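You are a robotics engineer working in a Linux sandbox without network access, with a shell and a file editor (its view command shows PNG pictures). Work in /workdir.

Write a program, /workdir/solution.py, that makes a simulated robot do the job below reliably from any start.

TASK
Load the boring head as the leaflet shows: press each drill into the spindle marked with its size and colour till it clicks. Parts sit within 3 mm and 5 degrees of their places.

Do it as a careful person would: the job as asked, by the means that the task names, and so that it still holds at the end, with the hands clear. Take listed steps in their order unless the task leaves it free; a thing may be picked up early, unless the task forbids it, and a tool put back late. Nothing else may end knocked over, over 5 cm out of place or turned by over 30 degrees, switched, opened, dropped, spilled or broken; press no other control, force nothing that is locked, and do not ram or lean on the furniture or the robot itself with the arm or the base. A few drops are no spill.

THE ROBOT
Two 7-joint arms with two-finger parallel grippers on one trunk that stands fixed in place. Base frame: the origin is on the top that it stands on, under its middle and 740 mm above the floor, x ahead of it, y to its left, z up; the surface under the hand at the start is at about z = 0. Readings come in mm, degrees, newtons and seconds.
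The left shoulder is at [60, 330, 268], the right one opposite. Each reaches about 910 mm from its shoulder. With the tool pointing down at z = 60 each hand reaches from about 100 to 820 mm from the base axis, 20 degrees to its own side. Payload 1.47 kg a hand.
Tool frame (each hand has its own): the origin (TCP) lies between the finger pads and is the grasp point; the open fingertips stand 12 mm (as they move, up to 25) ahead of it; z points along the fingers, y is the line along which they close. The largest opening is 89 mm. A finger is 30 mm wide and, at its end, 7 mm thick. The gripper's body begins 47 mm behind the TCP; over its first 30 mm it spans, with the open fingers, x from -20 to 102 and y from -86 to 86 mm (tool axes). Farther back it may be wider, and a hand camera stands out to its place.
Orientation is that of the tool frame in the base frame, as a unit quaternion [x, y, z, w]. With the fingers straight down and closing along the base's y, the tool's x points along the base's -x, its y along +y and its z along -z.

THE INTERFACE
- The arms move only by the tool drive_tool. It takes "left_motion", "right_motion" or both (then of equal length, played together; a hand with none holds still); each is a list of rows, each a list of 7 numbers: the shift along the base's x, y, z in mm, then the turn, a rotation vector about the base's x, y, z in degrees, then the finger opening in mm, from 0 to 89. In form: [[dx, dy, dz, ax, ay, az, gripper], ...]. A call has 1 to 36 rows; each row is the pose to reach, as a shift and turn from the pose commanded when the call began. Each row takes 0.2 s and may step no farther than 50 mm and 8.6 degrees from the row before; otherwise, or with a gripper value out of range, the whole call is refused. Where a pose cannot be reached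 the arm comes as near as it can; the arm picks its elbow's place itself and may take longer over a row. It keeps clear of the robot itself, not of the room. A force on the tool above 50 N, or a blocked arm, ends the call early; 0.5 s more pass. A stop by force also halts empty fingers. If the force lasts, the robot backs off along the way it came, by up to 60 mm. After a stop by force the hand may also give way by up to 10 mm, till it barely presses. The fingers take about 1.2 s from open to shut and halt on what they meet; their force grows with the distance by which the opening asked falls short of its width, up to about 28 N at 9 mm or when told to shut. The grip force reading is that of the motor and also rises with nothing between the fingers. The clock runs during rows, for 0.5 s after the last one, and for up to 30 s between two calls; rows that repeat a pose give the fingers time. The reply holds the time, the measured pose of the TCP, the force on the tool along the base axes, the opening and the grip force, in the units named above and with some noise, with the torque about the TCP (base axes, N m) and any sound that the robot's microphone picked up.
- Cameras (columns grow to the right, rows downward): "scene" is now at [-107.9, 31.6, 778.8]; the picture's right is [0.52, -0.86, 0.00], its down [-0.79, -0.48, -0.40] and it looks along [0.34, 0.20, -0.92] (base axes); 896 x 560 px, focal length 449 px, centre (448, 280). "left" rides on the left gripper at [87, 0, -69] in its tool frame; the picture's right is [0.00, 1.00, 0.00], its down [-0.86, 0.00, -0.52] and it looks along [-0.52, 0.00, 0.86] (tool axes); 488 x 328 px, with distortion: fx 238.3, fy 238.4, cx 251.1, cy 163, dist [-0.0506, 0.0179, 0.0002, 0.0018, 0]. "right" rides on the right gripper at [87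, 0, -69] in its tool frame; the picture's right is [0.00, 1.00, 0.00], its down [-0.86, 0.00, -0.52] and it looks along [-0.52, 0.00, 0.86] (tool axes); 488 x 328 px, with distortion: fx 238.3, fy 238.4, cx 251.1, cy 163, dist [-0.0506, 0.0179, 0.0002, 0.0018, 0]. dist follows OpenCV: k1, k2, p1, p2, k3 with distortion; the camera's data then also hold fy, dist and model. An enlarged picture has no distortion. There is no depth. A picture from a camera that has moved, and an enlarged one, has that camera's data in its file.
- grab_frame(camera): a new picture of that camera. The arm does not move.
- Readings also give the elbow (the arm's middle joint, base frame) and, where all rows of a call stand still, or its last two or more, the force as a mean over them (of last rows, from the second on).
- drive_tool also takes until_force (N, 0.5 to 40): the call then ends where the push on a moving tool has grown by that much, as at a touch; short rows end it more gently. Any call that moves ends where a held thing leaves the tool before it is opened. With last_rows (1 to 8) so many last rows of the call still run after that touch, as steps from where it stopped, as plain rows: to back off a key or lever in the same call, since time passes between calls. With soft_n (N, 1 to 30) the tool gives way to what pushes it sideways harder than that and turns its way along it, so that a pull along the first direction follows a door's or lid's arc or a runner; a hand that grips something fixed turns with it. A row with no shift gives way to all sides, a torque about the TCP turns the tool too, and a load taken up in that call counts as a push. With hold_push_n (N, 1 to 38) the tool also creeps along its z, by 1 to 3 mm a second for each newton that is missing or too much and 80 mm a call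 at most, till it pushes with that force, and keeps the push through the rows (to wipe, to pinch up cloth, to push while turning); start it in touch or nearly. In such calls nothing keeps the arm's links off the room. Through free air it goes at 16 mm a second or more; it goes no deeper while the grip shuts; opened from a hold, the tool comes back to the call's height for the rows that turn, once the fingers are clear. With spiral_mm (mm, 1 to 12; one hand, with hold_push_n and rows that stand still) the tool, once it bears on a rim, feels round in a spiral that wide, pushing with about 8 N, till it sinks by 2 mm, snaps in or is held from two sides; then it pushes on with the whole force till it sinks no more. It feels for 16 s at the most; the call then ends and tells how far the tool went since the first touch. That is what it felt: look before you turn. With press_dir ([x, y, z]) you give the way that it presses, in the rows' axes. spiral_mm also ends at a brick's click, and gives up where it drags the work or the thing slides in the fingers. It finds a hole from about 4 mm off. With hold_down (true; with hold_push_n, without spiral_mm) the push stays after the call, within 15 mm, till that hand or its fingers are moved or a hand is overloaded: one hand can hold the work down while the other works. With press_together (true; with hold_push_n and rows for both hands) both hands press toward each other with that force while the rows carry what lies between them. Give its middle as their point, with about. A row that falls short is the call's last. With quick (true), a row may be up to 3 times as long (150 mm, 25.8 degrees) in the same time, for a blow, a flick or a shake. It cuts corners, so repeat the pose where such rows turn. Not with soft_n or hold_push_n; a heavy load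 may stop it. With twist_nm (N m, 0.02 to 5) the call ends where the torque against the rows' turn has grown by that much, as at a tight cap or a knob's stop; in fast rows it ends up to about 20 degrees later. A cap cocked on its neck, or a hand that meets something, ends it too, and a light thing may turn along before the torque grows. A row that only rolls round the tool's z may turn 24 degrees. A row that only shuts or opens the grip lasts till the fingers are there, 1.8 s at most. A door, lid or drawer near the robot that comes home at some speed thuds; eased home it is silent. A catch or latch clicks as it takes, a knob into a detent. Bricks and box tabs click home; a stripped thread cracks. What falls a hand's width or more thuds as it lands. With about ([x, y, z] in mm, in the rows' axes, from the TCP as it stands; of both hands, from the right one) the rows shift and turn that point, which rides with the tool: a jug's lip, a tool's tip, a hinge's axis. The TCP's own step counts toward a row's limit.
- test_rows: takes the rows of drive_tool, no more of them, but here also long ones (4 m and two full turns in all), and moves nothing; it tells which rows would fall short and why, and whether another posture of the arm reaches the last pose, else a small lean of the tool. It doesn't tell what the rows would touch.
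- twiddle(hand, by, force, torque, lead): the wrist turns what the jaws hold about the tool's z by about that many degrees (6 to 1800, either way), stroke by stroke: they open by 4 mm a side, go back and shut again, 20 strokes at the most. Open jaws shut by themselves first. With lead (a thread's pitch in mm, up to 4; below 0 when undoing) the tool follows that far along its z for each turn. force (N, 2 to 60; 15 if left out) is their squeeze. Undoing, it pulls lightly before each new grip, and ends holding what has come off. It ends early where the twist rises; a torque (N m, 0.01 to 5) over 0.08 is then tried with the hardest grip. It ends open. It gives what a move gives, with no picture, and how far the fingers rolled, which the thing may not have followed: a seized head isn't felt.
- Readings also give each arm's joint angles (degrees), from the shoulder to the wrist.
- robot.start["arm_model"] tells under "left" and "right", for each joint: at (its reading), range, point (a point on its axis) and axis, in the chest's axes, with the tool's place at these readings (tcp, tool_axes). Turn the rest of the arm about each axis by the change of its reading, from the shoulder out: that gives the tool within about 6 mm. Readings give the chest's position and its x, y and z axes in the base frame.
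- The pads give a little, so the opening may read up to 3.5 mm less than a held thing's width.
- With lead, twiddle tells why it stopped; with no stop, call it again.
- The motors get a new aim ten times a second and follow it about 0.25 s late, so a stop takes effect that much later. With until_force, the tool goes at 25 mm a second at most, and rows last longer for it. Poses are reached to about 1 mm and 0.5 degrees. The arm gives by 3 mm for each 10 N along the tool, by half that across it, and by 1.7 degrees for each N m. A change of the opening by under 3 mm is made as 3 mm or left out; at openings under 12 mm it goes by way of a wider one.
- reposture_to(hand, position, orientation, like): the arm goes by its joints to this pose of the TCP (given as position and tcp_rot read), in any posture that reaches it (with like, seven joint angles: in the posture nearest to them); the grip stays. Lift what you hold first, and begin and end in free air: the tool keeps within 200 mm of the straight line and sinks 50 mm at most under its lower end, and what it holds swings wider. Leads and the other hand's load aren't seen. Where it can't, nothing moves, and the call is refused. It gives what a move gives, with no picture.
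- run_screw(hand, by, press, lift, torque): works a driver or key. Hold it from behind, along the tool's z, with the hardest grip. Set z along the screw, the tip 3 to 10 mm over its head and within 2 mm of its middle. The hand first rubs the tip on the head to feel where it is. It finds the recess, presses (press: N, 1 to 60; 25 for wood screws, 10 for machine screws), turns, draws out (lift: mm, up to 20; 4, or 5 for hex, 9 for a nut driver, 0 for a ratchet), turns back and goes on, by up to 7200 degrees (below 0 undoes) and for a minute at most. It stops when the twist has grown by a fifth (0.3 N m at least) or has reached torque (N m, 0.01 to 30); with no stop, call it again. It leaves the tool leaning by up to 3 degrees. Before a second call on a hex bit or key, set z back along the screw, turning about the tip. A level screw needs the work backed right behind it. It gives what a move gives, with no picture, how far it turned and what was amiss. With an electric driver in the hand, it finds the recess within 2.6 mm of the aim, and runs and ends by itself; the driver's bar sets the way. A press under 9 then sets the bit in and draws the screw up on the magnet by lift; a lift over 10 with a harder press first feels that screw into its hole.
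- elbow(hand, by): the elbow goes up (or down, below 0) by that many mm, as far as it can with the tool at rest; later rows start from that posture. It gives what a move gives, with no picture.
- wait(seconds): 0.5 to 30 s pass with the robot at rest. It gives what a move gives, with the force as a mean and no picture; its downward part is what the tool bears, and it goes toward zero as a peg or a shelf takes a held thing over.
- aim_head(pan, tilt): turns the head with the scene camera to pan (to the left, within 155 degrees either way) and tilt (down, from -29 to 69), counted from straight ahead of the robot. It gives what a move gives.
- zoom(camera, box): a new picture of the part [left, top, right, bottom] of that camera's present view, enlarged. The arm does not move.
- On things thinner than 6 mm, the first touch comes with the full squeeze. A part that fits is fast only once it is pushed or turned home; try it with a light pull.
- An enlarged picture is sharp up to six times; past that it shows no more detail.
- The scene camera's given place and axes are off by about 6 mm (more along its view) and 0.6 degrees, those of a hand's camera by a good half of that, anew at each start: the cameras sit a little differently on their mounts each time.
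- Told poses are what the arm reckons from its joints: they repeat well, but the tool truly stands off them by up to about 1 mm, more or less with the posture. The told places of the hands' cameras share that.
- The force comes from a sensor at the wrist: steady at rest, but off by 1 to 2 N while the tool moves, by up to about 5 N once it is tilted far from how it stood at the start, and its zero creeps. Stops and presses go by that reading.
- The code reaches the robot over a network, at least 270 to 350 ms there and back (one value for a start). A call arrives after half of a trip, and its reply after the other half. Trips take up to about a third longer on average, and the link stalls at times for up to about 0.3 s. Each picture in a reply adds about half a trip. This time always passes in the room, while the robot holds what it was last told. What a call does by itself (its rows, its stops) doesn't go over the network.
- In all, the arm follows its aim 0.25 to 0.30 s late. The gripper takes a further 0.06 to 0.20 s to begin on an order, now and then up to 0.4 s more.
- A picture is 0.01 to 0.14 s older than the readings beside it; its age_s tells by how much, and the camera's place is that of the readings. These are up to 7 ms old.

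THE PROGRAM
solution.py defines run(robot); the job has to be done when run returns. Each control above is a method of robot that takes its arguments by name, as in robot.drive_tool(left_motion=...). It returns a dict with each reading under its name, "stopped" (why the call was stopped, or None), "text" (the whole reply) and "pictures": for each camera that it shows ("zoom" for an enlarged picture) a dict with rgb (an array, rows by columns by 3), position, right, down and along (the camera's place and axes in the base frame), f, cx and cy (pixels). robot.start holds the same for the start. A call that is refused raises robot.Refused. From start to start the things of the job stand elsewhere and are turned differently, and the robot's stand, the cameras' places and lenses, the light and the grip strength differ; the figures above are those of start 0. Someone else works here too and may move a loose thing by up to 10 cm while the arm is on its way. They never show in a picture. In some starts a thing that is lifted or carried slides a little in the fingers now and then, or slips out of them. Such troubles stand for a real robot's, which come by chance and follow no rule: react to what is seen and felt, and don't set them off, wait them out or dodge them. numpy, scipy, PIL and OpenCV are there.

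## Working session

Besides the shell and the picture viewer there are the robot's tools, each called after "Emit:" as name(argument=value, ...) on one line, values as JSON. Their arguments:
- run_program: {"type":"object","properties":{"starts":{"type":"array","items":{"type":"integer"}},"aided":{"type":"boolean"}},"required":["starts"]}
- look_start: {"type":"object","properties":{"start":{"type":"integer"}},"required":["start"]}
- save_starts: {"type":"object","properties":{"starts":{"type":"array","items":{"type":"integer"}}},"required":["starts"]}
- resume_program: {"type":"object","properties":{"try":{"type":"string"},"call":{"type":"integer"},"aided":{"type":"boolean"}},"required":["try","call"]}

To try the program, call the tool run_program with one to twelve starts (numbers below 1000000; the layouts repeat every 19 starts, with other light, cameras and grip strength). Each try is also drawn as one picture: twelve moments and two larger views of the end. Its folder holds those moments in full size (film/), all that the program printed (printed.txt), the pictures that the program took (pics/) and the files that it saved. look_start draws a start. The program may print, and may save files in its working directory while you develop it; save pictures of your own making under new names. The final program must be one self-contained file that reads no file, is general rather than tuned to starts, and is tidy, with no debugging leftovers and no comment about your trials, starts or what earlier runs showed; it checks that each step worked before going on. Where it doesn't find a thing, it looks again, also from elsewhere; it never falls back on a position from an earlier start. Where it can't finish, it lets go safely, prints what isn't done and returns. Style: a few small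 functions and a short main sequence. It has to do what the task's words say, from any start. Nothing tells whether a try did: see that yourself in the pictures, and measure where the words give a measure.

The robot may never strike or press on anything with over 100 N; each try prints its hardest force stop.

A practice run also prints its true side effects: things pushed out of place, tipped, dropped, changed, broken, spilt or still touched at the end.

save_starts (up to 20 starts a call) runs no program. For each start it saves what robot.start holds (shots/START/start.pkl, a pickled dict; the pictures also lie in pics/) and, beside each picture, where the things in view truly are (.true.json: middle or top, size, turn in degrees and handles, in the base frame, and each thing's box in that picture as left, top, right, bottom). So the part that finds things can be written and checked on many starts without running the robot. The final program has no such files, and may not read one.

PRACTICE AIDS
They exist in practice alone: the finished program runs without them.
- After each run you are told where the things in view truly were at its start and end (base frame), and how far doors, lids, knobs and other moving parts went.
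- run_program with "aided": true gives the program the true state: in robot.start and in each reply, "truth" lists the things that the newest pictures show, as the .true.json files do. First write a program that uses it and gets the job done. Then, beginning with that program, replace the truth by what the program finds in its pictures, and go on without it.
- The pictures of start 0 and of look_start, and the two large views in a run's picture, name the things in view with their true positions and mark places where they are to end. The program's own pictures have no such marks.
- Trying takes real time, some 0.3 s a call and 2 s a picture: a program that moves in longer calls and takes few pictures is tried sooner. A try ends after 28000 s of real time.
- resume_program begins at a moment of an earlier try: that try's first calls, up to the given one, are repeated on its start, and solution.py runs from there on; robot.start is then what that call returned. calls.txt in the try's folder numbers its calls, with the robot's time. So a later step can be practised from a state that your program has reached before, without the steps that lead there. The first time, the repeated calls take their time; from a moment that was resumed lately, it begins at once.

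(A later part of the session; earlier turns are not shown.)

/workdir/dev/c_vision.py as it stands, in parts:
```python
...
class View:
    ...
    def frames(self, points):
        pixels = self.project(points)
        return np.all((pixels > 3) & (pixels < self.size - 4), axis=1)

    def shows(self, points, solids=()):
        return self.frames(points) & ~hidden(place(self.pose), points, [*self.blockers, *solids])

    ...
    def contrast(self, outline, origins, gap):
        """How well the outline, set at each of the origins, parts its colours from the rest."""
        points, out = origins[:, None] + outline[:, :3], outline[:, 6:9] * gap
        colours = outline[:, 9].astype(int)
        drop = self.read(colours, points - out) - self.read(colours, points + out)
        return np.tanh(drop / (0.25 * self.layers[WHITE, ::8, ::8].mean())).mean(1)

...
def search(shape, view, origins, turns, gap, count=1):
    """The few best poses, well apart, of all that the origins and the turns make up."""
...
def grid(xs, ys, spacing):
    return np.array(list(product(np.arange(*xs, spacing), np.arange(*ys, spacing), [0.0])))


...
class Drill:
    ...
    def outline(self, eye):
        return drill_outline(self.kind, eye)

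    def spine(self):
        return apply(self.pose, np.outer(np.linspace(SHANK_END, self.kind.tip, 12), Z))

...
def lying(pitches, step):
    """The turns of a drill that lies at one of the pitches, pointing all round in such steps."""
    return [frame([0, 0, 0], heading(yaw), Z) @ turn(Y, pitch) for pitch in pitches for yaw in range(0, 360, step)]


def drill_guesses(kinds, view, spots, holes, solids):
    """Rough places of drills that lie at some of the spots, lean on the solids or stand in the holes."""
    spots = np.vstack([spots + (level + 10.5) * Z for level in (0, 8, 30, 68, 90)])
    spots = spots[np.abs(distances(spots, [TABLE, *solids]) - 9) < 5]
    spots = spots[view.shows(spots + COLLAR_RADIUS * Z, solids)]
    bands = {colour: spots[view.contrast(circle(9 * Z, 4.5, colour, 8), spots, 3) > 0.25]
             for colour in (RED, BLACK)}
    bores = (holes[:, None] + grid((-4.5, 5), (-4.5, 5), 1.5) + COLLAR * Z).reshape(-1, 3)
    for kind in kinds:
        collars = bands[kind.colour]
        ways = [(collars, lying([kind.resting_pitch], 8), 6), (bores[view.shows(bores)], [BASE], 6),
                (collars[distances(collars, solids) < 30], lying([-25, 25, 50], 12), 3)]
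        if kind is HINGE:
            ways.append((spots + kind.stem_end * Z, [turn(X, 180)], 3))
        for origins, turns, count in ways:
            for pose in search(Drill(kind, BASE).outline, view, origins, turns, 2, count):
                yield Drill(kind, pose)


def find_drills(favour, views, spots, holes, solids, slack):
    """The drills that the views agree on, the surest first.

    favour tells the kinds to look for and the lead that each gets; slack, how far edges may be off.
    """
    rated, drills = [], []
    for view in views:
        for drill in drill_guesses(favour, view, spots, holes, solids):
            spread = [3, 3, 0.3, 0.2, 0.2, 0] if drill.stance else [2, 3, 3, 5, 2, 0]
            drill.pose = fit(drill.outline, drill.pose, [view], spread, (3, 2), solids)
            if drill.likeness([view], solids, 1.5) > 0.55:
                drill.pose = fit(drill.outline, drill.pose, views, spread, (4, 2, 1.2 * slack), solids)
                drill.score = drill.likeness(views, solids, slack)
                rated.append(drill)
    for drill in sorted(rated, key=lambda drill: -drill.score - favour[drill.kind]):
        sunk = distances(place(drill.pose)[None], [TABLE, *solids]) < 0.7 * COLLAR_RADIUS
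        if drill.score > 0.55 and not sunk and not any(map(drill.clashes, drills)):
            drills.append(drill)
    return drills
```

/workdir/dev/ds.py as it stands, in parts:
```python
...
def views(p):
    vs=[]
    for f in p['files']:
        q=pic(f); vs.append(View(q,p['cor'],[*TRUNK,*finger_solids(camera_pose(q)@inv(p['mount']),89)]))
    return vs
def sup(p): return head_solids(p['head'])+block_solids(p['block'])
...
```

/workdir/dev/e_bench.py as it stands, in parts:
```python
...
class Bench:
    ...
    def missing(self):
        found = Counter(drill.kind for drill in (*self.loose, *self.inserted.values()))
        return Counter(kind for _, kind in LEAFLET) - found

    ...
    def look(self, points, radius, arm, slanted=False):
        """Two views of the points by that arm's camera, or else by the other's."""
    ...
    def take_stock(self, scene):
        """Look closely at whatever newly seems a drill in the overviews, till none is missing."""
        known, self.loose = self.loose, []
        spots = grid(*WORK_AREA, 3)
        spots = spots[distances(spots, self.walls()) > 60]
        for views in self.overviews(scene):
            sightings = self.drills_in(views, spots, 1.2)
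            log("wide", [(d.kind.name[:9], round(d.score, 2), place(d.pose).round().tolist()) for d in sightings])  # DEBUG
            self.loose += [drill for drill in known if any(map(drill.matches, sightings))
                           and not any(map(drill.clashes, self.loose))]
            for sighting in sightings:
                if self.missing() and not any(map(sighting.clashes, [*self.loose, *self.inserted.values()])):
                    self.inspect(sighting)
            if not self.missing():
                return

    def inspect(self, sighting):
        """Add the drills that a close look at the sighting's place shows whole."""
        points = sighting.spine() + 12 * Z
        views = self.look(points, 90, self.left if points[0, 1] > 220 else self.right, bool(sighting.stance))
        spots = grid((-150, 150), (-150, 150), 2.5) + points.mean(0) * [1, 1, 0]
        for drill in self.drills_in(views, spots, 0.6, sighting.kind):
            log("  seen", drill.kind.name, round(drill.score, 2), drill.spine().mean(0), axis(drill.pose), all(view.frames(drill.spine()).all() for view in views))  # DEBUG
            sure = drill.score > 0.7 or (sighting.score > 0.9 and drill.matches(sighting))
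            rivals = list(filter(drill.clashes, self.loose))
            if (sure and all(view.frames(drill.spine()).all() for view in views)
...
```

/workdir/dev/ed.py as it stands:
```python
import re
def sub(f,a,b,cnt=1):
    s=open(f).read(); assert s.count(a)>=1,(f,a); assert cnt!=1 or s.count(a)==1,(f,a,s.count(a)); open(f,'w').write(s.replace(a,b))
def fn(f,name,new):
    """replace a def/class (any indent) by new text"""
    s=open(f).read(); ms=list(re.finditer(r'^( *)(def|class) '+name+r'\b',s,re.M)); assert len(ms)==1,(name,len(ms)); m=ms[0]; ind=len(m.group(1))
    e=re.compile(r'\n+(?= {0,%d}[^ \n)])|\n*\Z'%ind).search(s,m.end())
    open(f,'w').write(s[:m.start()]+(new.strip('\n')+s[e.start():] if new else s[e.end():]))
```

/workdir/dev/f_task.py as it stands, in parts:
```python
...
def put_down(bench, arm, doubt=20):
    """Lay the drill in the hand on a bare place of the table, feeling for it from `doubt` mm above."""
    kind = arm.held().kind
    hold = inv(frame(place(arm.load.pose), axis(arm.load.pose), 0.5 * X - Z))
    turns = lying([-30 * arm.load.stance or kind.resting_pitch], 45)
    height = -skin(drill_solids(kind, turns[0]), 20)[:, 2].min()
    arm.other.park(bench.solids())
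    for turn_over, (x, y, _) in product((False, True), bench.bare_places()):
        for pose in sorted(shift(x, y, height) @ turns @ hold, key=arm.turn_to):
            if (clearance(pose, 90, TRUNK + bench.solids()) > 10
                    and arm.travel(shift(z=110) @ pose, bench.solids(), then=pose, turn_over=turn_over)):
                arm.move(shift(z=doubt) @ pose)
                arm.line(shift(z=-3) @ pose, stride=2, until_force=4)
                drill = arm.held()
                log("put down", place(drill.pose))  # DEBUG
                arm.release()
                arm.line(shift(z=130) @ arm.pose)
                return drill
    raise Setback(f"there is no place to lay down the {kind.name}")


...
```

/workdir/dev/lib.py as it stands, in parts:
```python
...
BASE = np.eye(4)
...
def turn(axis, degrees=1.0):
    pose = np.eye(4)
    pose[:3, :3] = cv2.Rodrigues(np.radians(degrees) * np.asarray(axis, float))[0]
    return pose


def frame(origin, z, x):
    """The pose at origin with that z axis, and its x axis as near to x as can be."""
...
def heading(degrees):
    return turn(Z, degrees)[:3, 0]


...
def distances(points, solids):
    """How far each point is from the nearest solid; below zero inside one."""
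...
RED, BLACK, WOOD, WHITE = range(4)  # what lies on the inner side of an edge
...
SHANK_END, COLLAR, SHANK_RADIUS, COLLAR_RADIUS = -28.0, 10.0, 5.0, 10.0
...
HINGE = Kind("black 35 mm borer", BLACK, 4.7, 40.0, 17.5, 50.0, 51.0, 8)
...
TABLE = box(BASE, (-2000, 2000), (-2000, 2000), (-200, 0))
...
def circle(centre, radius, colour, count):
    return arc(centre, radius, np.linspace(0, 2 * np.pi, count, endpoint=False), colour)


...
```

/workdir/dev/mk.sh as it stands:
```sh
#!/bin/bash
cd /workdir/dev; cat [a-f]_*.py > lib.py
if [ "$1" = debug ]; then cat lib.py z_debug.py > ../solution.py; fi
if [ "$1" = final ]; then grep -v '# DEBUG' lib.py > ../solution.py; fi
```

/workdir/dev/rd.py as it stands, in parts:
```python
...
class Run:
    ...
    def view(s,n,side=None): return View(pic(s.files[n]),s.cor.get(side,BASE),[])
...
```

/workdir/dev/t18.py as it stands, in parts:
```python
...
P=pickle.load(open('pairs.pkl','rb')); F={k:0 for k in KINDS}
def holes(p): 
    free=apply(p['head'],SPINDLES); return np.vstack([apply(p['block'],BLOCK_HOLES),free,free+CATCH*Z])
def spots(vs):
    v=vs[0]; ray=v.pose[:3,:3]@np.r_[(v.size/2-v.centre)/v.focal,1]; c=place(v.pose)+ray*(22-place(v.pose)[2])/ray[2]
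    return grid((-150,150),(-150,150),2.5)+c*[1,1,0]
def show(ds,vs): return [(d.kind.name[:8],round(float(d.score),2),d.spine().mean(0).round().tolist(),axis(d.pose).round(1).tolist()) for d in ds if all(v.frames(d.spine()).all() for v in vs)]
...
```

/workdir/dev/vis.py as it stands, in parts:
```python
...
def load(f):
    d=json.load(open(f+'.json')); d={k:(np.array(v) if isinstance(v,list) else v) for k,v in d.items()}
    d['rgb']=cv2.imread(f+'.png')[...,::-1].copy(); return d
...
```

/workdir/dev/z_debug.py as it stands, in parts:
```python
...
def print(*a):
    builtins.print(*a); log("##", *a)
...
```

View /workdir/dev/m1.png

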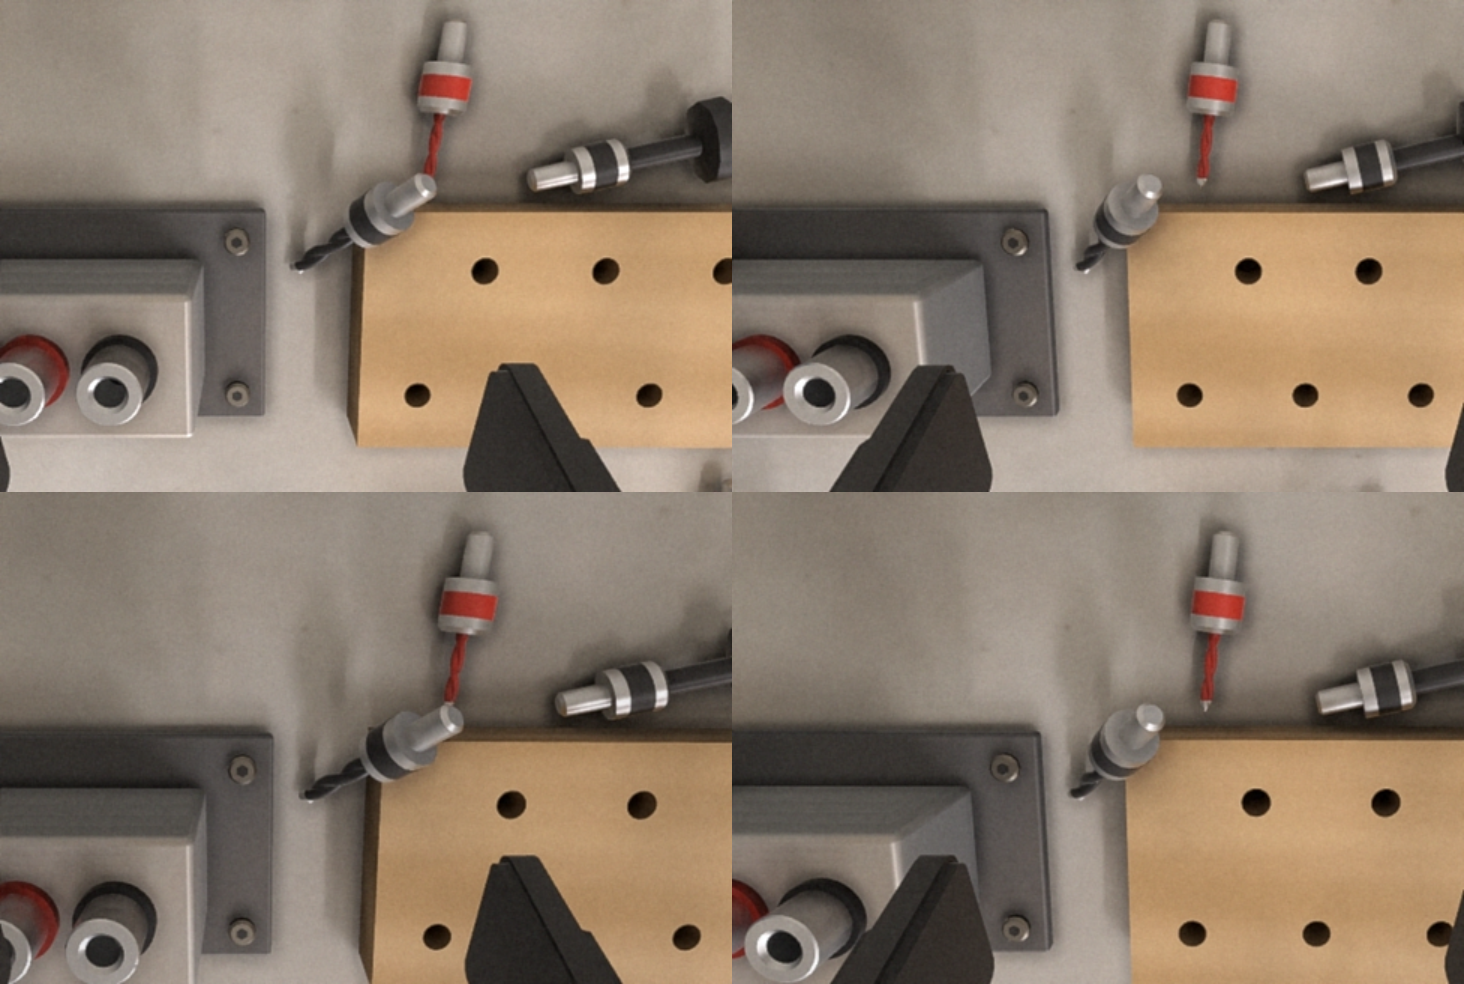

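```bash
cd /workdir/dev && cat > /tmp/e.py <<'E'
from ed import *
sub('c_vision.py','def drill_guesses(kinds, view, spots, holes, solids):','def drill_guesses(kinds, view, spots, holes, solids, may_lean):')
sub('c_vision.py','''[BASE], 6),
                (collars[distances(collars, solids) < 30], lying([-25, 25, 50], 12), 3)]
''','''[BASE], 6)]
        if may_lean:
            ways.append((collars[distances(collars, solids) < 30], lying([-45, -25, 25, 45], 12), 3))
''')
sub('c_vision.py','drill_guesses(favour, view, spots, holes, solids):','drill_guesses(favour, view, spots, holes, solids, may_lean=len(views) > 1):')
sub('c_vision.py','''        points, out = origins[:, None] + outline[:, :3], outline[:, 6:9] * gap
''','''        points, out = origins[:, None] + outline[:, :3], outline[:, 6:9] * gap
''')
E
PYTHONPATH=. python /tmp/e.py && ./mk.sh && cat > t20.py <<'E'
from t18 import *
G=lib.drill_guesses
for k in eval(sys.argv[1]):
    p=P[k]; vs=views(p); res=[]
    for lean in (0,1):
        lib.drill_guesses=lambda *a,may_lean:G(*a,lean)
        t=time.time(); ds=find_drills(F,vs,spots(vs),holes(p),sup(p),.6); res.append(([d for d in ds if d.score>.7 and all(v.frames(d.spine()).all() for v in vs)],time.time()-t))
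    (a,ta),(b,tb)=res
    print(k,p['run'],f'{ta:.0f} {tb:.0f}',len(a),'lost',show([d for d in a if not any(map(d.matches,b))],vs),'new',show([d for d in b if not any(map(d.matches,a))],vs),flush=True)
E
(python t20.py '[537,554,*range(0,636,18)]' > a0.out 2>&1 &); timeout 570 python t20.py '[538,541,*range(9,636,18)]' > a1.out 2>&1; cat a0.out a1.out | wc -l; cat a0.out a1.out | grep -v 'lost \[\] new \[\]'; head -12 a0.out | cut -c1-40
```

```text
69
180 025_start122/ 10 21 6 lost [('red 5 mm', 0.72, [330.0, -37.0, 12.0], [1.0, -0.1, 0.1])] new [('red 5 mm', 0.79, [326.0, -35.0, 7.0], [1.0, 0.0, -0.3])]
306 026_start11/ 9 22 3 lost [('black 5 ', 0.79, [222.0, 70.0, 10.0], [-0.6, -0.8, -0.1])] new [('black 35', 0.84, [232.0, 81.0, 6.0], [0.7, 0.6, -0.3])]
63 024_start87/ 3 8 3 lost [('red 5 mm', 0.96, [171.0, 68.0, 11.0], [-0.9, -0.4, -0.0])] new []
297 026_start11/ 7 15 3 lost [('red 5 mm', 0.99, [291.0, -9.0, 20.0], [-0.9, 0.3, 0.3])] new [('red 5 mm', 1.0, [290.0, -8.0, 22.0], [-0.8, 0.3, 0.5])]
513 026_start5/ 7 19 1 lost [('black 5 ', 0.75, [279.0, 56.0, 24.0], [1.0, 0.2, 0.1])] new [('black 35', 0.81, [265.0, 59.0, 20.0], [-0.9, 0.2, -0.5])]
537 026_start7/ 7 15 1 lost [] new []
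554 026_start7/ 7 18 1 lost [] new []
0 024_start101/ 4 9 2 lost [] new []
18 024_start103/ 5 8 2 lost [] new []
36 024_start103/ 6 11 2 lost [] new []
54 024_start108/ 2 3 1 lost [] new []
72 024_start88/ 6 14 3 lost [] new []
90 024_start90/ 2 5 1 lost [] new []
108 024_start92/ 4 5 1 lost [] new []
126 024_start97/ 5 11 2 lost [] new []
144 025_start118/ 3 5 1 lost [] new []
162 025_start121/ 8 24 4 lost [] new []
```

```bash
cd /workdir/dev && cat > /tmp/e.py <<'E'
from ed import *
fn('c_vision.py','lying','''
def lying(pitch, step):
    """The turns of a drill that lies at that pitch, pointing all round in such steps."""
    return [frame([0, 0, 0], heading(yaw), Z) @ turn(Y, pitch) for yaw in range(0, 360, step)]
''')
fn('c_vision.py','drill_guesses','''
def drill_guesses(kinds, view, spots, holes, solids):
    """Rough places of drills that rest at some of the spots or stand in the holes."""
    spots = np.vstack([spots + (level + 10.5) * Z for level in (0, 8, 30, 68, 90)])
    spots = spots[np.abs(distances(spots, [TABLE, *solids]) - 9) < 5]
    spots = spots[view.shows(spots + COLLAR_RADIUS * Z, solids)]
    bands = {colour: spots[view.contrast(circle(9 * Z, 4.5, colour, 8), spots, 3) > 0.25]
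             for colour in (RED, BLACK)}
    bores = (holes[:, None] + grid((-4.5, 5), (-4.5, 5), 1.5) + COLLAR * Z).reshape(-1, 3)
    for kind in kinds:
        ways = [(bands[kind.colour], lying(kind.resting_pitch, 8)), (bores[view.shows(bores)], [BASE])]
        if kind is HINGE:
            ways.append((spots + kind.stem_end * Z, [turn(X, 180)]))
        for origins, turns in ways:
            for pose in search(Drill(kind, BASE).outline, view, origins, turns, 2, count=6):
                yield Drill(kind, pose)
''')
sub('c_vision.py',', may_lean=len(views) > 1):','):')
sub('f_task.py','lying([-30 * arm.load.stance or kind.resting_pitch], 45)','lying(-30 * arm.load.stance or kind.resting_pitch, 45)')
E
PYTHONPATH=. python /tmp/e.py && ./mk.sh; cd ../runs; for d in 0{18,19,21,22,23,24,25,26}_start{5,24,43,62,81,100}; do [ -f $d/log.txt ] && { echo == $d; grep "^wide\|seen.*black [35]\|^pick.*black [35]\|confirm black 35\|##" $d/log.txt | cut -c1-330 | head -16; }; done
```

```text
== 019_start62
wide [('red 5 mm ', 1.0, [156.0, -75.0, 11.0]), ('red 5 mm ', 1.0, [195.0, -124.0, 10.0]), ('red 15 mm', 1.0, [173.0, -26.0, 9.0]), ('black 5 m', 0.96, [303.0, -243.0, 10.0]), ('black 35 ', 0.95, [272.0, 45.0, 16.0]), ('black 8 m', 0.86, [298.0, -52.0, 40.0]), ('black 8 m', 0.83, [242.0, -77.0, 40.0]), ('black 8 m', 0.66, [293.0
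  seen black 5 mm drill 1.0 [ 307.3 -248.1   10.4] [ 0.6 -0.8  0. ] True
  seen black 35 mm borer 0.75 [280.   47.3  19.7] [1.  0.1 0.1] True
## Spindle 4: the right hand got no proper hold of the red 5 mm drill.
wide [('red 15 mm', 1.0, [173.0, -26.0, 9.0]), ('red 5 mm ', 0.98, [151.0, 166.0, 12.0]), ('black 5 m', 0.97, [303.0, -243.0, 10.0]), ('black 35 ', 0.92, [272.0, 45.0, 16.0]), ('black 8 m', 0.83, [293.0, 181.0, 81.0]), ('black 5 m', 0.59, [-22.0, 310.0, 11.0])]
  seen black 35 mm borer 0.98 [281.1  45.1  20. ] [ 1.  -0.   0.1] True
## Spindle 4: the hands found no place to meet.
wide [('red 15 mm', 1.0, [173.0, -26.0, 9.0]), ('red 5 mm ', 1.0, [122.0, 80.0, 11.0]), ('black 5 m', 0.97, [303.0, -243.0, 10.0]), ('black 35 ', 0.93, [273.0, 45.0, 16.0]), ('black 5 m', 0.85, [294.0, 182.0, 78.0]), ('black 5 m', 0.59, [-22.0, 310.0, 11.0])]
pick right black 5 mm drill [ 303.6 -242.8   10.4] 20.0 32.0 tilt 0 room 14.8
  seen black 5 mm drill 0.99 [ 364.5 -325.4   10.7] [ 0.7 -0.7  0. ] True
pick right black 5 mm drill [ 359.8 -320.9   10.6] 10.0 22.0 tilt 0 room 55.1
pick right black 35 mm borer [269.7  45.6  18.8] 35.0 47.0 tilt 0 room 7.5
  confirm black 35 mm borer [-0.  -0.2 -1.  -0.2 -0.  -0. ] 0.82
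  seen black 35 mm borer 1.04 [ 372.6 -320.7   12.7] [1.  0.  0.1] True
pick right black 35 mm borer [ 361.2 -320.7   11.3] 10.0 22.0 tilt 0 room 65.8
  confirm black 35 mm borer [ 0.  -0.4  0.1 -0.2  0.  -0. ] 1.06
== 023_start81
wide [('red 5 mm ', 1.0, [156.0, -74.0, 11.0]), ('red 5 mm ', 1.0, [196.0, -122.0, 11.0]), ('red 15 mm', 1.0, [173.0, -25.0, 9.0]), ('black 5 m', 0.97, [306.0, -242.0, 10.0]), ('black 35 ', 0.96, [272.0, 47.0, 16.0]), ('black 8 m', 0.91, [298.0, -50.0, 40.0]), ('black 8 m', 0.83, [243.0, -74.0, 40.0]), ('black 35 ', 0.63, [230.0
  seen black 5 mm drill 0.98 [ 309.3 -246.9   10.3] [ 0.6 -0.8  0. ] True
  seen black 35 mm borer 0.8 [281.2  48.7  20.2] [1.  0.1 0.1] True
  seen black 35 mm borer 0.72 [282.4  41.5  17.2] [1.  0.1 0.1] True
pick right black 5 mm drill [ 305.5 -241.6   10.1] 20.0 32.0 tilt 0 room 15.7
  seen black 5 mm drill 0.99 [ 367.1 -332.6   11.4] [ 0.7 -0.7  0. ] True
pick right black 5 mm drill [ 362.4 -328.1   11.2] 10.0 22.0 tilt 0 room 59.2
pick right black 35 mm borer [269.9  47.1  19.3] 35.0 47.0 tilt 12 room 6.1
  confirm black 35 mm borer [-0.  -0.6 -0.   0.9 -0.   0. ] 0.67
  seen black 35 mm borer 1.0 [160.6  87.4  14.1] [ 1.  -0.1  0.1] True
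pick right black 35 mm borer [149.3  88.1  12.6] 10.0 22.0 tilt 0 room 11.1
  confirm black 35 mm borer [-0.   0.1 -0.4  0.  -0.  -0. ] 1.0
  confirm black 35 mm borer [-2.3 -0.6 -0.2 -0.8  0.7 -0. ] 0.85
  confirm black 35 mm borer [-0.2 -0.1  0.9  0.8  0.3 -0. ] 1.13
## All seven drills are home.
== 026_start5
wide [('red 15 mm', 1.0, [173.0, -26.0, 10.0]), ('red 5 mm ', 1.0, [156.0, -75.0, 11.0]), ('red 5 mm ', 1.0, [196.0, -124.0, 11.0]), ('black 5 m', 0.97, [305.0, -242.0, 10.0]), ('black 35 ', 0.95, [272.0, 46.0, 16.0]), ('black 8 m', 0.89, [299.0, -51.0, 40.0]), ('black 8 m', 0.84, [244.0, -76.0, 40.0]), ('black 35 ', 0.72, [230.
  seen black 5 mm drill 0.99 [ 309.  -247.7   10.2] [ 0.6 -0.8  0. ] True
  seen black 35 mm borer 0.77 [282.1  47.7  19.4] [1.  0.1 0.1] True
  seen black 5 mm drill 0.65 [281.2  38.6  24.3] [ 1.  -0.2  0.2] True
## Spindle 1: TEST DROP of the black 8 mm drill.
wide [('black 35 ', 1.05, [271.0, 58.0, 18.0]), ('red 15 mm', 1.0, [173.0, -26.0, 10.0]), ('red 5 mm ', 1.0, [156.0, -75.0, 11.0]), ('red 5 mm ', 1.0, [196.0, -124.0, 11.0]), ('black 35 ', 0.99, [260.0, 56.0, 39.0]), ('black 5 m', 0.97, [305.0, -242.0, 10.0]), ('black 8 m', 0.95, [234.0, 26.0, 10.0]), ('black 8 m', 0.91, [299.0,
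  seen black 35 mm borer 0.81 [272.3  59.   21. ] [-1.   0.   0.1] True
## Spindle 5: TEST DROP of the black 8 mm drill.
wide [('black 35 ', 1.05, [271.0, 58.0, 18.0]), ('black 35 ', 1.0, [260.0, 56.0, 39.0]), ('black 8 m', 1.0, [267.0, -426.0, 10.0]), ('red 15 mm', 1.0, [173.0, -26.0, 10.0]), ('red 5 mm ', 1.0, [156.0, -75.0, 11.0]), ('red 5 mm ', 1.0, [196.0, -124.0, 11.0]), ('black 5 m', 0.97, [305.0, -242.0, 10.0]), ('black 8 m', 0.73, [241.0,
  seen black 5 mm drill 0.86 [278.1  56.1  23.8] [1.  0.2 0.1] True
  seen black 5 mm drill 0.71 [307.8  63.9  18.4] [-1.  -0.  -0.1] True
  seen black 35 mm borer 0.69 [271.   58.8  23.1] [-1.   0.1  0.2] True
  seen black 5 mm drill 0.63 [297.3  62.5  38.1] [-1.  -0.1 -0. ] True
  seen black 5 mm drill 0.58 [265.3  61.1  43.4] [-0.1  1.   0.1] True
  seen black 5 mm drill 0.66 [284.8  66.8  89. ] [-1.   0.  -0.1] True
  seen black 35 mm borer 0.65 [257.2  48.6  18.8] [-1.  -0.2  0.1] True
```

```bash
cd /workdir/dev && cat > /tmp/e.py <<'E'
from ed import *
sub('e_bench.py','''            if not self.missing():
                return

''','''            if not self.missing():
                return
            self.forget_surplus()

    def forget_surplus(self):
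        """Where there seem to be too many of a kind, leave the least sure ones to another look."""
        found, self.loose = sorted(self.loose, key=lambda drill: (-drill.stance, -drill.score)), []
        for drill in found:
            if drill.kind in self.missing():
                self.loose.append(drill)

''')
E
PYTHONPATH=. python /tmp/e.py && ./mk.sh debug && python chk.py ../solution.py | grep -v 'unused local'; python mc.py 'range(3)' | cut -c1-160; tail -3 ../solution.py | cut -c1-80
```

```text
unused globals {'sys', 'run'}
lines 1388 longest 243
0 L0 black 35  [307.6  84. ] [ 0.8 -0.5  0.1] ok 5s pick right  20.0 32.0 tilt 0 room 5.8 | pick right  10.0 22.0 tilt 0 room 23.0 T0
1 L1 black 5 m [ 402.6 -165.9] [-0.9  0.5  0. ] ok 2s pick right  10.0 22.0 tilt 0 room 35.3 T0
2 L2 black 35  [ 62.9 -83.5] [ 0.9 -0.5  0.1] ok 4s pick right  35.0 47.0 tilt 0 room 15.7 | pick right  10.0 22.0 tilt 0 room 34.0 T0
            cv2.circle(im, tuple(int(round(a * 8)) for a in np.clip(u, -999, 300
        _n[0] += 1; cv2.putText(im, str(_n[0]), (5, 20), 0, .7, (255, 255, 0), 2
    log("    pic", _n[0])
```

Emit:
run_program(starts=[119,138,157,176,140,159,130,149,115,134,153,117])

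```text
start 119: the program ran to its end; ended at 869 s after 400 calls; force stops 0; side effects: none; picture: runs/027_start119/film.png
truly, at the start (base frame, mm): thick drill middle [242.0, -75.0, 55.0], turned -90.0 degrees; thin drill middle [154.0, -80.0, 10.0], turned 69.0 degrees; thin drill middle [309.0, -246.0, 10.0], turned 125.0 degrees; thin drill middle [198.0, -117.0, 10.0], turned -110.0 degrees; thick drill middle [297.0, -50.0, 55.0], turned -90.0 degrees; cam borer middle [166.0, -19.0, 10.0], turned -150.0 degrees; hinge borer middle [282.0, 47.0, 21.0], turned 89.0 degrees; boring head leaflet middle [510.0, 21.0, 133.0], turned -100.0 degrees; drill block middle [270.0, -100.0, 15.0], turned -90.0 degrees; torch middle [540.0, -380.0, 22.0], turned -110.0 degrees; chuck box middle [660.0, -310.0, 25.0], turned -86.0 degrees
truly, at the end (base frame, mm): thick drill middle [270.0, 286.0, 114.0], turned -90.0 degrees; thin drill middle [270.0, 190.0, 106.0], turned 5.0 degrees; thin drill middle [270.0, 222.0, 106.0], turned -8.0 degrees; thin drill middle [270.0, 254.0, 106.0], turned -15.0 degrees; thick drill middle [270.0, 158.0, 114.0], turned -90.0 degrees; cam borer middle [270.0, 126.0, 109.0], turned -12.0 degrees; hinge borer middle [270.0, 94.0, 111.0], turned -90.0 degrees; torch middle [540.0, -380.0, 22.0], turned -110.0 degrees; folding rule middle [500.0, 570.0, 17.0], turned -78.0 degrees
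All seven drills are home.

start 138: the program ran to its end; ended at 1053 s after 421 calls; force stops 0; side effects: none; picture: runs/027_start138/film.png
truly, at the start (base frame, mm): thick drill middle [242.0, -75.0, 55.0], turned -90.0 degrees; thin drill middle [154.0, -80.0, 10.0], turned 70.0 degrees; thin drill middle [309.0, -246.0, 10.0], turned 125.0 degrees; thin drill middle [198.0, -117.0, 10.0], turned -109.0 degrees; thick drill middle [297.0, -50.0, 55.0], turned -90.0 degrees; cam borer middle [166.0, -19.0, 10.0], turned -150.0 degrees; hinge borer middle [282.0, 47.0, 21.0], turned 89.0 degrees; boring head leaflet middle [510.0, 21.0, 133.0], turned -100.0 degrees; drill block middle [270.0, -100.0, 15.0], turned -90.0 degrees; torch middle [540.0, -380.0, 22.0], turned -110.0 degrees; stop pin box middle [660.0, 430.0, 23.0], turned -95.0 degrees; chuck box middle [660.0, -310.0, 25.0], turned -86.0 degrees
truly, at the end (base frame, mm): thick drill middle [270.0, 286.0, 114.0], turned -90.0 degrees; thin drill middle [270.0, 190.0, 106.0], turned -14.0 degrees; thin drill middle [270.0, 222.0, 106.0], turned 34.0 degrees; thin drill middle [270.0, 254.0, 106.0], turned -11.0 degrees; thick drill middle [270.0, 158.0, 114.0], turned -90.0 degrees; cam borer middle [270.0, 126.0, 109.0], turned -11.0 degrees; hinge borer middle [270.0, 93.0, 111.0], turned -90.0 degrees; torch middle [540.0, -380.0, 22.0], turned -110.0 degrees; folding rule middle [500.0, 570.0, 17.0], turned -78.0 degrees
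All seven drills are home.

start 157: the program ran to its end; ended at 1072 s after 440 calls; force stops 0; side effects: none; picture: runs/027_start157/film.png
truly, at the start (base frame, mm): thick drill middle [242.0, -75.0, 55.0], turned -90.0 degrees; thin drill middle [154.0, -80.0, 10.0], turned 69.0 degrees; thin drill middle [309.0, -246.0, 10.0], turned 125.0 degrees; thin drill middle [198.0, -117.0, 10.0], turned -110.0 degrees; thick drill middle [297.0, -50.0, 55.0], turned -90.0 degrees; cam borer middle [166.0, -19.0, 10.0], turned -150.0 degrees; hinge borer middle [282.0, 47.0, 21.0], turned 89.0 degrees; boring head leaflet middle [510.0, 21.0, 133.0], turned -100.0 degrees; drill block middle [270.0, -100.0, 15.0], turned -90.0 degrees; torch middle [540.0, -380.0, 22.0], turned -110.0 degrees; chuck box middle [660.0, -310.0, 25.0], turned -86.0 degrees; stop pin box middle [660.0, 430.0, 23.0], turned -95.0 degrees; collet box middle [660.0, -460.0, 20.0], turned -97.0 degrees
truly, at the end (base frame, mm): thick drill middle [270.0, 286.0, 114.0], turned -100.0 degrees; thin drill middle [270.0, 254.0, 106.0], turned 103.0 degrees; thin drill middle [270.0, 222.0, 106.0], turned 14.0 degrees; thin drill middle [270.0, 189.0, 106.0], turned 169.0 degrees; thick drill middle [270.0, 157.0, 114.0], turned -90.0 degrees; cam borer middle [270.0, 126.0, 109.0], turned -11.0 degrees; hinge borer middle [270.0, 93.0, 111.0], turned -83.0 degrees; torch middle [540.0, -380.0, 22.0], turned -110.0 degrees; folding rule middle [500.0, 570.0, 17.0], turned -78.0 degrees
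Spindle 2: the red 5 mm drill slipped out of the right hand.
Spindle 2: the right hand got no proper hold of the red 5 mm drill.
All seven drills are home.

start 176: the program ran to its end; ended at 868 s after 369 calls; force stops 0; side effects: none; picture: runs/027_start176/film.png
truly, at the start (base frame, mm): thick drill middle [242.0, -75.0, 55.0], turned -90.0 degrees; thin drill middle [154.0, -80.0, 10.0], turned 70.0 degrees; thin drill middle [309.0, -246.0, 10.0], turned 125.0 degrees; thin drill middle [198.0, -117.0, 10.0], turned -109.0 degrees; thick drill middle [297.0, -50.0, 55.0], turned -90.0 degrees; cam borer middle [166.0, -19.0, 10.0], turned -150.0 degrees; hinge borer middle [282.0, 47.0, 21.0], turned 89.0 degrees; boring head leaflet middle [510.0, 21.0, 133.0], turned -100.0 degrees; drill block middle [270.0, -100.0, 15.0], turned -90.0 degrees; torch middle [540.0, -380.0, 22.0], turned -110.0 degrees
truly, at the end (base frame, mm): thick drill middle [270.0, 158.0, 114.0], turned -90.0 degrees; thin drill middle [270.0, 190.0, 106.0], turned 5.0 degrees; thin drill middle [270.0, 222.0, 106.0], turned -12.0 degrees; thin drill middle [270.0, 254.0, 106.0], turned -12.0 degrees; thick drill middle [270.0, 286.0, 114.0], turned -90.0 degrees; cam borer middle [270.0, 126.0, 109.0], turned -11.0 degrees; hinge borer middle [270.0, 93.0, 111.0], turned -90.0 degrees; torch middle [540.0, -380.0, 22.0], turned -110.0 degrees; folding rule middle [500.0, 570.0, 17.0], turned -78.0 degrees
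All seven drills are home.

start 140: the program ran to its end; ended at 859 s after 358 calls; force stops 0; side effects: none; picture: runs/027_start140/film.png
truly, at the start (base frame, mm): thick drill middle [193.0, 25.0, 55.0], turned -90.0 degrees; thin drill middle [315.0, 66.0, 10.0], turned -7.0 degrees; thin drill middle [106.0, 6.0, 10.0], turned -56.0 degrees; thin drill middle [104.0, -85.0, 10.0], turned -4.0 degrees; thick drill middle [248.0, 50.0, 55.0], turned -90.0 degrees; cam borer middle [297.0, -134.0, 10.0], turned -128.0 degrees; hinge borer middle [292.0, -14.0, 13.0], turned 14.0 degrees; boring head leaflet middle [503.0, 131.0, 133.0], turned -88.0 degrees; chuck box middle [610.0, -210.0, 25.0], turned -86.0 degrees; drill block middle [220.0, 0.0, 15.0], turned -90.0 degrees; stop pin box middle [610.0, 530.0, 23.0], turned -95.0 degrees; torch middle [490.0, -280.0, 22.0], turned -110.0 degrees; folding rule middle [450.0, 670.0, 17.0], turned -78.0 degrees
truly, at the end (base frame, mm): thick drill middle [220.0, 258.0, 114.0], turned -60.0 degrees; thin drill middle [220.0, 354.0, 106.0], turned -4.0 degrees; thin drill middle [220.0, 322.0, 106.0], turned -13.0 degrees; thin drill middle [220.0, 290.0, 106.0], turned 0.0 degrees; thick drill middle [220.0, 386.0, 114.0], turned -59.0 degrees; cam borer middle [220.0, 226.0, 109.0], turned -12.0 degrees; hinge borer middle [220.0, 194.0, 111.0], turned -113.0 degrees; torch middle [490.0, -280.0, 22.0], turned -110.0 degrees; folding rule middle [450.0, 670.0, 17.0], turned -78.0 degrees; boring head leaflet middle [503.0, 131.0, 133.0], turned -88.0 degrees
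All seven drills are home.

start 159: the program ran to its end; ended at 765 s after 340 calls; force stops 0; side effects: none; picture: runs/027_start159/film.png
truly, at the start (base frame, mm): thick drill middle [193.0, 25.0, 55.0], turned -90.0 degrees; thin drill middle [315.0, 66.0, 10.0], turned -7.0 degrees; thin drill middle [106.0, 6.0, 10.0], turned -56.0 degrees; thin drill middle [104.0, -85.0, 10.0], turned -4.0 degrees; thick drill middle [248.0, 50.0, 55.0], turned -90.0 degrees; cam borer middle [297.0, -134.0, 10.0], turned -128.0 degrees; hinge borer middle [292.0, -14.0, 13.0], turned 14.0 degrees; boring head leaflet middle [503.0, 131.0, 133.0], turned -88.0 degrees; stop pin box middle [610.0, 530.0, 23.0], turned -95.0 degrees; drill block middle [220.0, 0.0, 15.0], turned -90.0 degrees; torch middle [490.0, -280.0, 22.0], turned -110.0 degrees; folding rule middle [450.0, 670.0, 17.0], turned -78.0 degrees; chuck box middle [610.0, -210.0, 25.0], turned -86.0 degrees; steel parts dish middle [580.0, 710.0, 21.0], turned -90.0 degrees
truly, at the end (base frame, mm): thick drill middle [220.0, 258.0, 114.0], turned -59.0 degrees; thin drill middle [220.0, 354.0, 106.0], turned 7.0 degrees; thin drill middle [220.0, 322.0, 106.0], turned -12.0 degrees; thin drill middle [220.0, 290.0, 106.0], turned 1.0 degrees; thick drill middle [220.0, 386.0, 114.0], turned -60.0 degrees; cam borer middle [220.0, 226.0, 109.0], turned -12.0 degrees; hinge borer middle [221.0, 194.0, 111.0], turned -161.0 degrees; torch middle [490.0, -280.0, 22.0], turned -110.0 degrees; folding rule middle [450.0, 670.0, 17.0], turned -78.0 degrees; boring head leaflet middle [503.0, 131.0, 133.0], turned -88.0 degrees
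All seven drills are home.

start 130: the program ran to its end; ended at 998 s after 411 calls; force stops 0; side effects: none; picture: runs/027_start130/film.png
truly, at the start (base frame, mm): thick drill middle [242.0, -75.0, 55.0], turned -90.0 degrees; thin drill middle [147.0, -10.0, 10.0], turned 94.0 degrees; thin drill middle [156.0, -204.0, 10.0], turned -23.0 degrees; thin drill middle [377.0, -161.0, 10.0], turned -149.0 degrees; thick drill middle [297.0, -50.0, 55.0], turned -90.0 degrees; cam borer middle [283.0, -243.0, 10.0], turned -79.0 degrees; hinge borer middle [347.0, -18.0, 13.0], turned 2.0 degrees; boring head leaflet middle [505.0, 131.0, 133.0], turned -98.0 degrees; drill block middle [270.0, -100.0, 15.0], turned -90.0 degrees; torch middle [540.0, -380.0, 22.0], turned -110.0 degrees
truly, at the end (base frame, mm): thick drill middle [270.0, 158.0, 114.0], turned -90.0 degrees; thin drill middle [270.0, 190.0, 106.0], turned 1.0 degrees; thin drill middle [270.0, 222.0, 106.0], turned 12.0 degrees; thin drill middle [270.0, 254.0, 106.0], turned 7.0 degrees; thick drill middle [270.0, 286.0, 114.0], turned -100.0 degrees; cam borer middle [270.0, 126.0, 109.0], turned -12.0 degrees; hinge borer middle [270.0, 93.0, 111.0], turned -89.0 degrees; torch middle [540.0, -380.0, 22.0], turned -110.0 degrees; folding rule middle [500.0, 570.0, 17.0], turned -78.0 degrees; boring head leaflet middle [505.0, 131.0, 133.0], turned -98.0 degrees
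Spindle 2: the red 5 mm drill slipped out of the right hand.
Spindle 4: the red 5 mm drill slipped out of the right hand.
All seven drills are home.

start 149: the program ran to its end; ended at 860 s after 385 calls; force stops 0; side effects: none; picture: runs/027_start149/film.png
truly, at the start (base frame, mm): thick drill middle [242.0, -75.0, 55.0], turned -90.0 degrees; thin drill middle [147.0, -10.0, 10.0], turned 94.0 degrees; thin drill middle [156.0, -204.0, 10.0], turned -23.0 degrees; thin drill middle [377.0, -161.0, 10.0], turned -149.0 degrees; thick drill middle [297.0, -50.0, 55.0], turned -90.0 degrees; cam borer middle [284.0, -243.0, 10.0], turned -79.0 degrees; hinge borer middle [347.0, -18.0, 13.0], turned 2.0 degrees; boring head leaflet middle [505.0, 132.0, 133.0], turned -98.0 degrees; drill block middle [270.0, -100.0, 15.0], turned -90.0 degrees; torch middle [540.0, -380.0, 22.0], turned -110.0 degrees
truly, at the end (base frame, mm): thick drill middle [270.0, 158.0, 114.0], turned -90.0 degrees; thin drill middle [270.0, 254.0, 106.0], turned 12.0 degrees; thin drill middle [270.0, 222.0, 106.0], turned 35.0 degrees; thin drill middle [270.0, 190.0, 106.0], turned 3.0 degrees; thick drill middle [269.0, 286.0, 114.0], turned -84.0 degrees; cam borer middle [270.0, 126.0, 109.0], turned -14.0 degrees; hinge borer middle [270.0, 93.0, 111.0], turned -90.0 degrees; torch middle [540.0, -380.0, 22.0], turned -110.0 degrees; folding rule middle [500.0, 570.0, 17.0], turned -78.0 degrees; boring head leaflet middle [505.0, 132.0, 133.0], turned -98.0 degrees
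All seven drills are home.

start 115: the program ran to its end; ended at 963 s after 412 calls; force stops 0; side effects: none; picture: runs/027_start115/film.png
truly, at the start (base frame, mm): thick drill middle [211.0, -96.0, 55.0], turned -76.0 degrees; thin drill middle [340.0, -195.0, 10.0], turned -145.0 degrees; thin drill middle [188.0, 40.0, 18.0], turned 4.0 degrees; thin drill middle [217.0, -250.0, 10.0], turned -9.0 degrees; thick drill middle [258.0, -58.0, 55.0], turned -76.0 degrees; cam borer middle [121.0, 4.0, 10.0], turned 95.0 degrees; hinge borer middle [147.0, -150.0, 13.0], turned 95.0 degrees; boring head leaflet middle [547.0, 121.0, 133.0], turned -88.0 degrees; drill block middle [244.0, -114.0, 15.0], turned -76.0 degrees; stop pin box middle [610.0, 430.0, 23.0], turned -95.0 degrees; torch middle [490.0, -380.0, 22.0], turned -110.0 degrees
truly, at the end (base frame, mm): thick drill middle [220.0, 158.0, 114.0], turned -77.0 degrees; thin drill middle [220.0, 190.0, 106.0], turned -14.0 degrees; thin drill middle [220.0, 222.0, 106.0], turned -1.0 degrees; thin drill middle [220.0, 254.0, 106.0], turned -13.0 degrees; thick drill middle [220.0, 286.0, 114.0], turned -46.0 degrees; cam borer middle [220.0, 126.0, 109.0], turned -11.0 degrees; hinge borer middle [220.0, 93.0, 111.0], turned -90.0 degrees; torch middle [490.0, -380.0, 22.0], turned -110.0 degrees; folding rule middle [450.0, 570.0, 17.0], turned -78.0 degrees; stop pin box middle [610.0, 430.0, 23.0], turned -95.0 degrees; collet box middle [610.0, -460.0, 20.0], turned -97.0 degrees
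All seven drills are home.

start 134: the program ran to its end; ended at 1396 s after 559 calls; force stops 0; side effects: none; picture: runs/027_start134/film.png
truly, at the start (base frame, mm): thick drill middle [211.0, -96.0, 55.0], turned -76.0 degrees; thin drill middle [340.0, -195.0, 10.0], turned -145.0 degrees; thin drill middle [188.0, 40.0, 18.0], turned 3.0 degrees; thin drill middle [217.0, -250.0, 10.0], turned -9.0 degrees; thick drill middle [258.0, -59.0, 55.0], turned -76.0 degrees; cam borer middle [121.0, 4.0, 10.0], turned 95.0 degrees; hinge borer middle [147.0, -150.0, 13.0], turned 95.0 degrees; drill block middle [244.0, -114.0, 15.0], turned -76.0 degrees; boring head leaflet middle [547.0, 121.0, 133.0], turned -88.0 degrees; torch middle [490.0, -380.0, 22.0], turned -110.0 degrees; chuck box middle [610.0, -310.0, 25.0], turned -86.0 degrees; collet box middle [610.0, -460.0, 20.0], turned -97.0 degrees
truly, at the end (base frame, mm): thick drill middle [220.0, 158.0, 114.0], turned -78.0 degrees; thin drill middle [220.0, 190.0, 106.0], turned -123.0 degrees; thin drill middle [220.0, 222.0, 106.0], turned -28.0 degrees; thin drill middle [220.0, 254.0, 106.0], turned -11.0 degrees; thick drill middle [220.0, 286.0, 114.0], turned -46.0 degrees; cam borer middle [220.0, 126.0, 109.0], turned -11.0 degrees; hinge borer middle [220.0, 94.0, 111.0], turned -91.0 degrees; torch middle [490.0, -380.0, 22.0], turned -110.0 degrees; folding rule middle [450.0, 570.0, 17.0], turned -78.0 degrees; stop pin box middle [610.0, 430.0, 23.0], turned -95.0 degrees; collet box middle [610.0, -460.0, 20.0], turned -97.0 degrees
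Spindle 4: the right hand got no proper hold of the red 5 mm drill.
Spindle 3: the black 5 mm drill slipped out of the right hand.
Spindle 3: the black 5 mm drill slipped out of the right hand.
All seven drills are home.

start 153: the program ran to its end; ended at 984 s after 402 calls; force stops 0; side effects: none; picture: runs/027_start153/film.png
truly, at the start (base frame, mm): thick drill middle [211.0, -96.0, 55.0], turned -76.0 degrees; thin drill middle [340.0, -195.0, 10.0], turned -145.0 degrees; thin drill middle [188.0, 40.0, 18.0], turned 3.0 degrees; thin drill middle [217.0, -250.0, 10.0], turned -9.0 degrees; thick drill middle [258.0, -59.0, 55.0], turned -76.0 degrees; cam borer middle [121.0, 4.0, 10.0], turned 95.0 degrees; hinge borer middle [147.0, -150.0, 13.0], turned 95.0 degrees; boring head leaflet middle [547.0, 121.0, 133.0], turned -88.0 degrees; drill block middle [244.0, -114.0, 15.0], turned -76.0 degrees; torch middle [490.0, -380.0, 22.0], turned -110.0 degrees; chuck box middle [610.0, -310.0, 25.0], turned -86.0 degrees
truly, at the end (base frame, mm): thick drill middle [220.0, 286.0, 114.0], turned -46.0 degrees; thin drill middle [220.0, 190.0, 106.0], turned -12.0 degrees; thin drill middle [220.0, 222.0, 106.0], turned -12.0 degrees; thin drill middle [220.0, 253.0, 106.0], turned -12.0 degrees; thick drill middle [220.0, 158.0, 114.0], turned -77.0 degrees; cam borer middle [220.0, 126.0, 109.0], turned -11.0 degrees; hinge borer middle [221.0, 94.0, 111.0], turned -89.0 degrees; torch middle [490.0, -380.0, 22.0], turned -110.0 degrees; folding rule middle [450.0, 570.0, 17.0], turned -78.0 degrees; stop pin box middle [610.0, 430.0, 23.0], turned -95.0 degrees; collet box middle [610.0, -460.0, 20.0], turned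 -97.0 degrees
All seven drills are home.

start 117: the program ran to its end; ended at 844 s after 384 calls; force stops 0; side effects: none; picture: runs/027_start117/film.png
truly, at the start (base frame, mm): thick drill middle [248.0, 65.0, 55.0], turned -93.0 degrees; thin drill middle [155.0, 31.0, 10.0], turned -19.0 degrees; thin drill middle [324.0, -88.0, 10.0], turned 148.0 degrees; thin drill middle [298.0, 195.0, 18.0], turned -180.0 degrees; thick drill middle [304.0, 88.0, 55.0], turned -93.0 degrees; cam borer middle [396.0, 112.0, 10.0], turned -40.0 degrees; hinge borer middle [196.0, -74.0, 13.0], turned 1.0 degrees; boring head leaflet middle [589.0, 297.0, 133.0], turned -85.0 degrees; drill block middle [274.0, 39.0, 15.0], turned -93.0 degrees; torch middle [540.0, -230.0, 22.0], turned -110.0 degrees; chuck box middle [660.0, -160.0, 25.0], turned -86.0 degrees
truly, at the end (base frame, mm): thick drill middle [270.0, 308.0, 114.0], turned -94.0 degrees; thin drill middle [270.0, 404.0, 106.0], turned 0.0 degrees; thin drill middle [270.0, 372.0, 106.0], turned -11.0 degrees; thin drill middle [270.0, 340.0, 106.0], turned 34.0 degrees; thick drill middle [270.0, 436.0, 114.0], turned -94.0 degrees; cam borer middle [270.0, 276.0, 109.0], turned 12.0 degrees; hinge borer middle [270.0, 244.0, 111.0], turned -90.0 degrees; boring head leaflet middle [589.0, 297.0, 133.0], turned -85.0 degrees; small roller middle [320.0, -730.0, 24.0], turned -90.0 degrees; torch middle [540.0, -230.0, 22.0], turned -110.0 degrees; paint brush middle [510.0, -650.0, 8.0], turned -98.0 degrees
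All seven drills are home.
```

```bash
cd /workdir/dev && cat mk.sh && ./mk.sh final && python chk.py ../solution.py | grep -v 'unused local'; wc -l ../solution.py; grep -n -i -E 'DEBUG|log\(|trace\(|snap\(|start [0-9]|trial|earlier run|open\(|imwrite|pickle' ../solution.py
```

```text
#!/bin/bash
cd /workdir/dev; cat [a-f]_*.py > lib.py
if [ "$1" = debug ]; then cat lib.py z_debug.py > ../solution.py; fi
if [ "$1" = final ]; then grep -v '# DEBUG' lib.py > ../solution.py; fi
unused globals {'angle', 'run'}
lines 1340 longest 131
1340 ../solution.py
```

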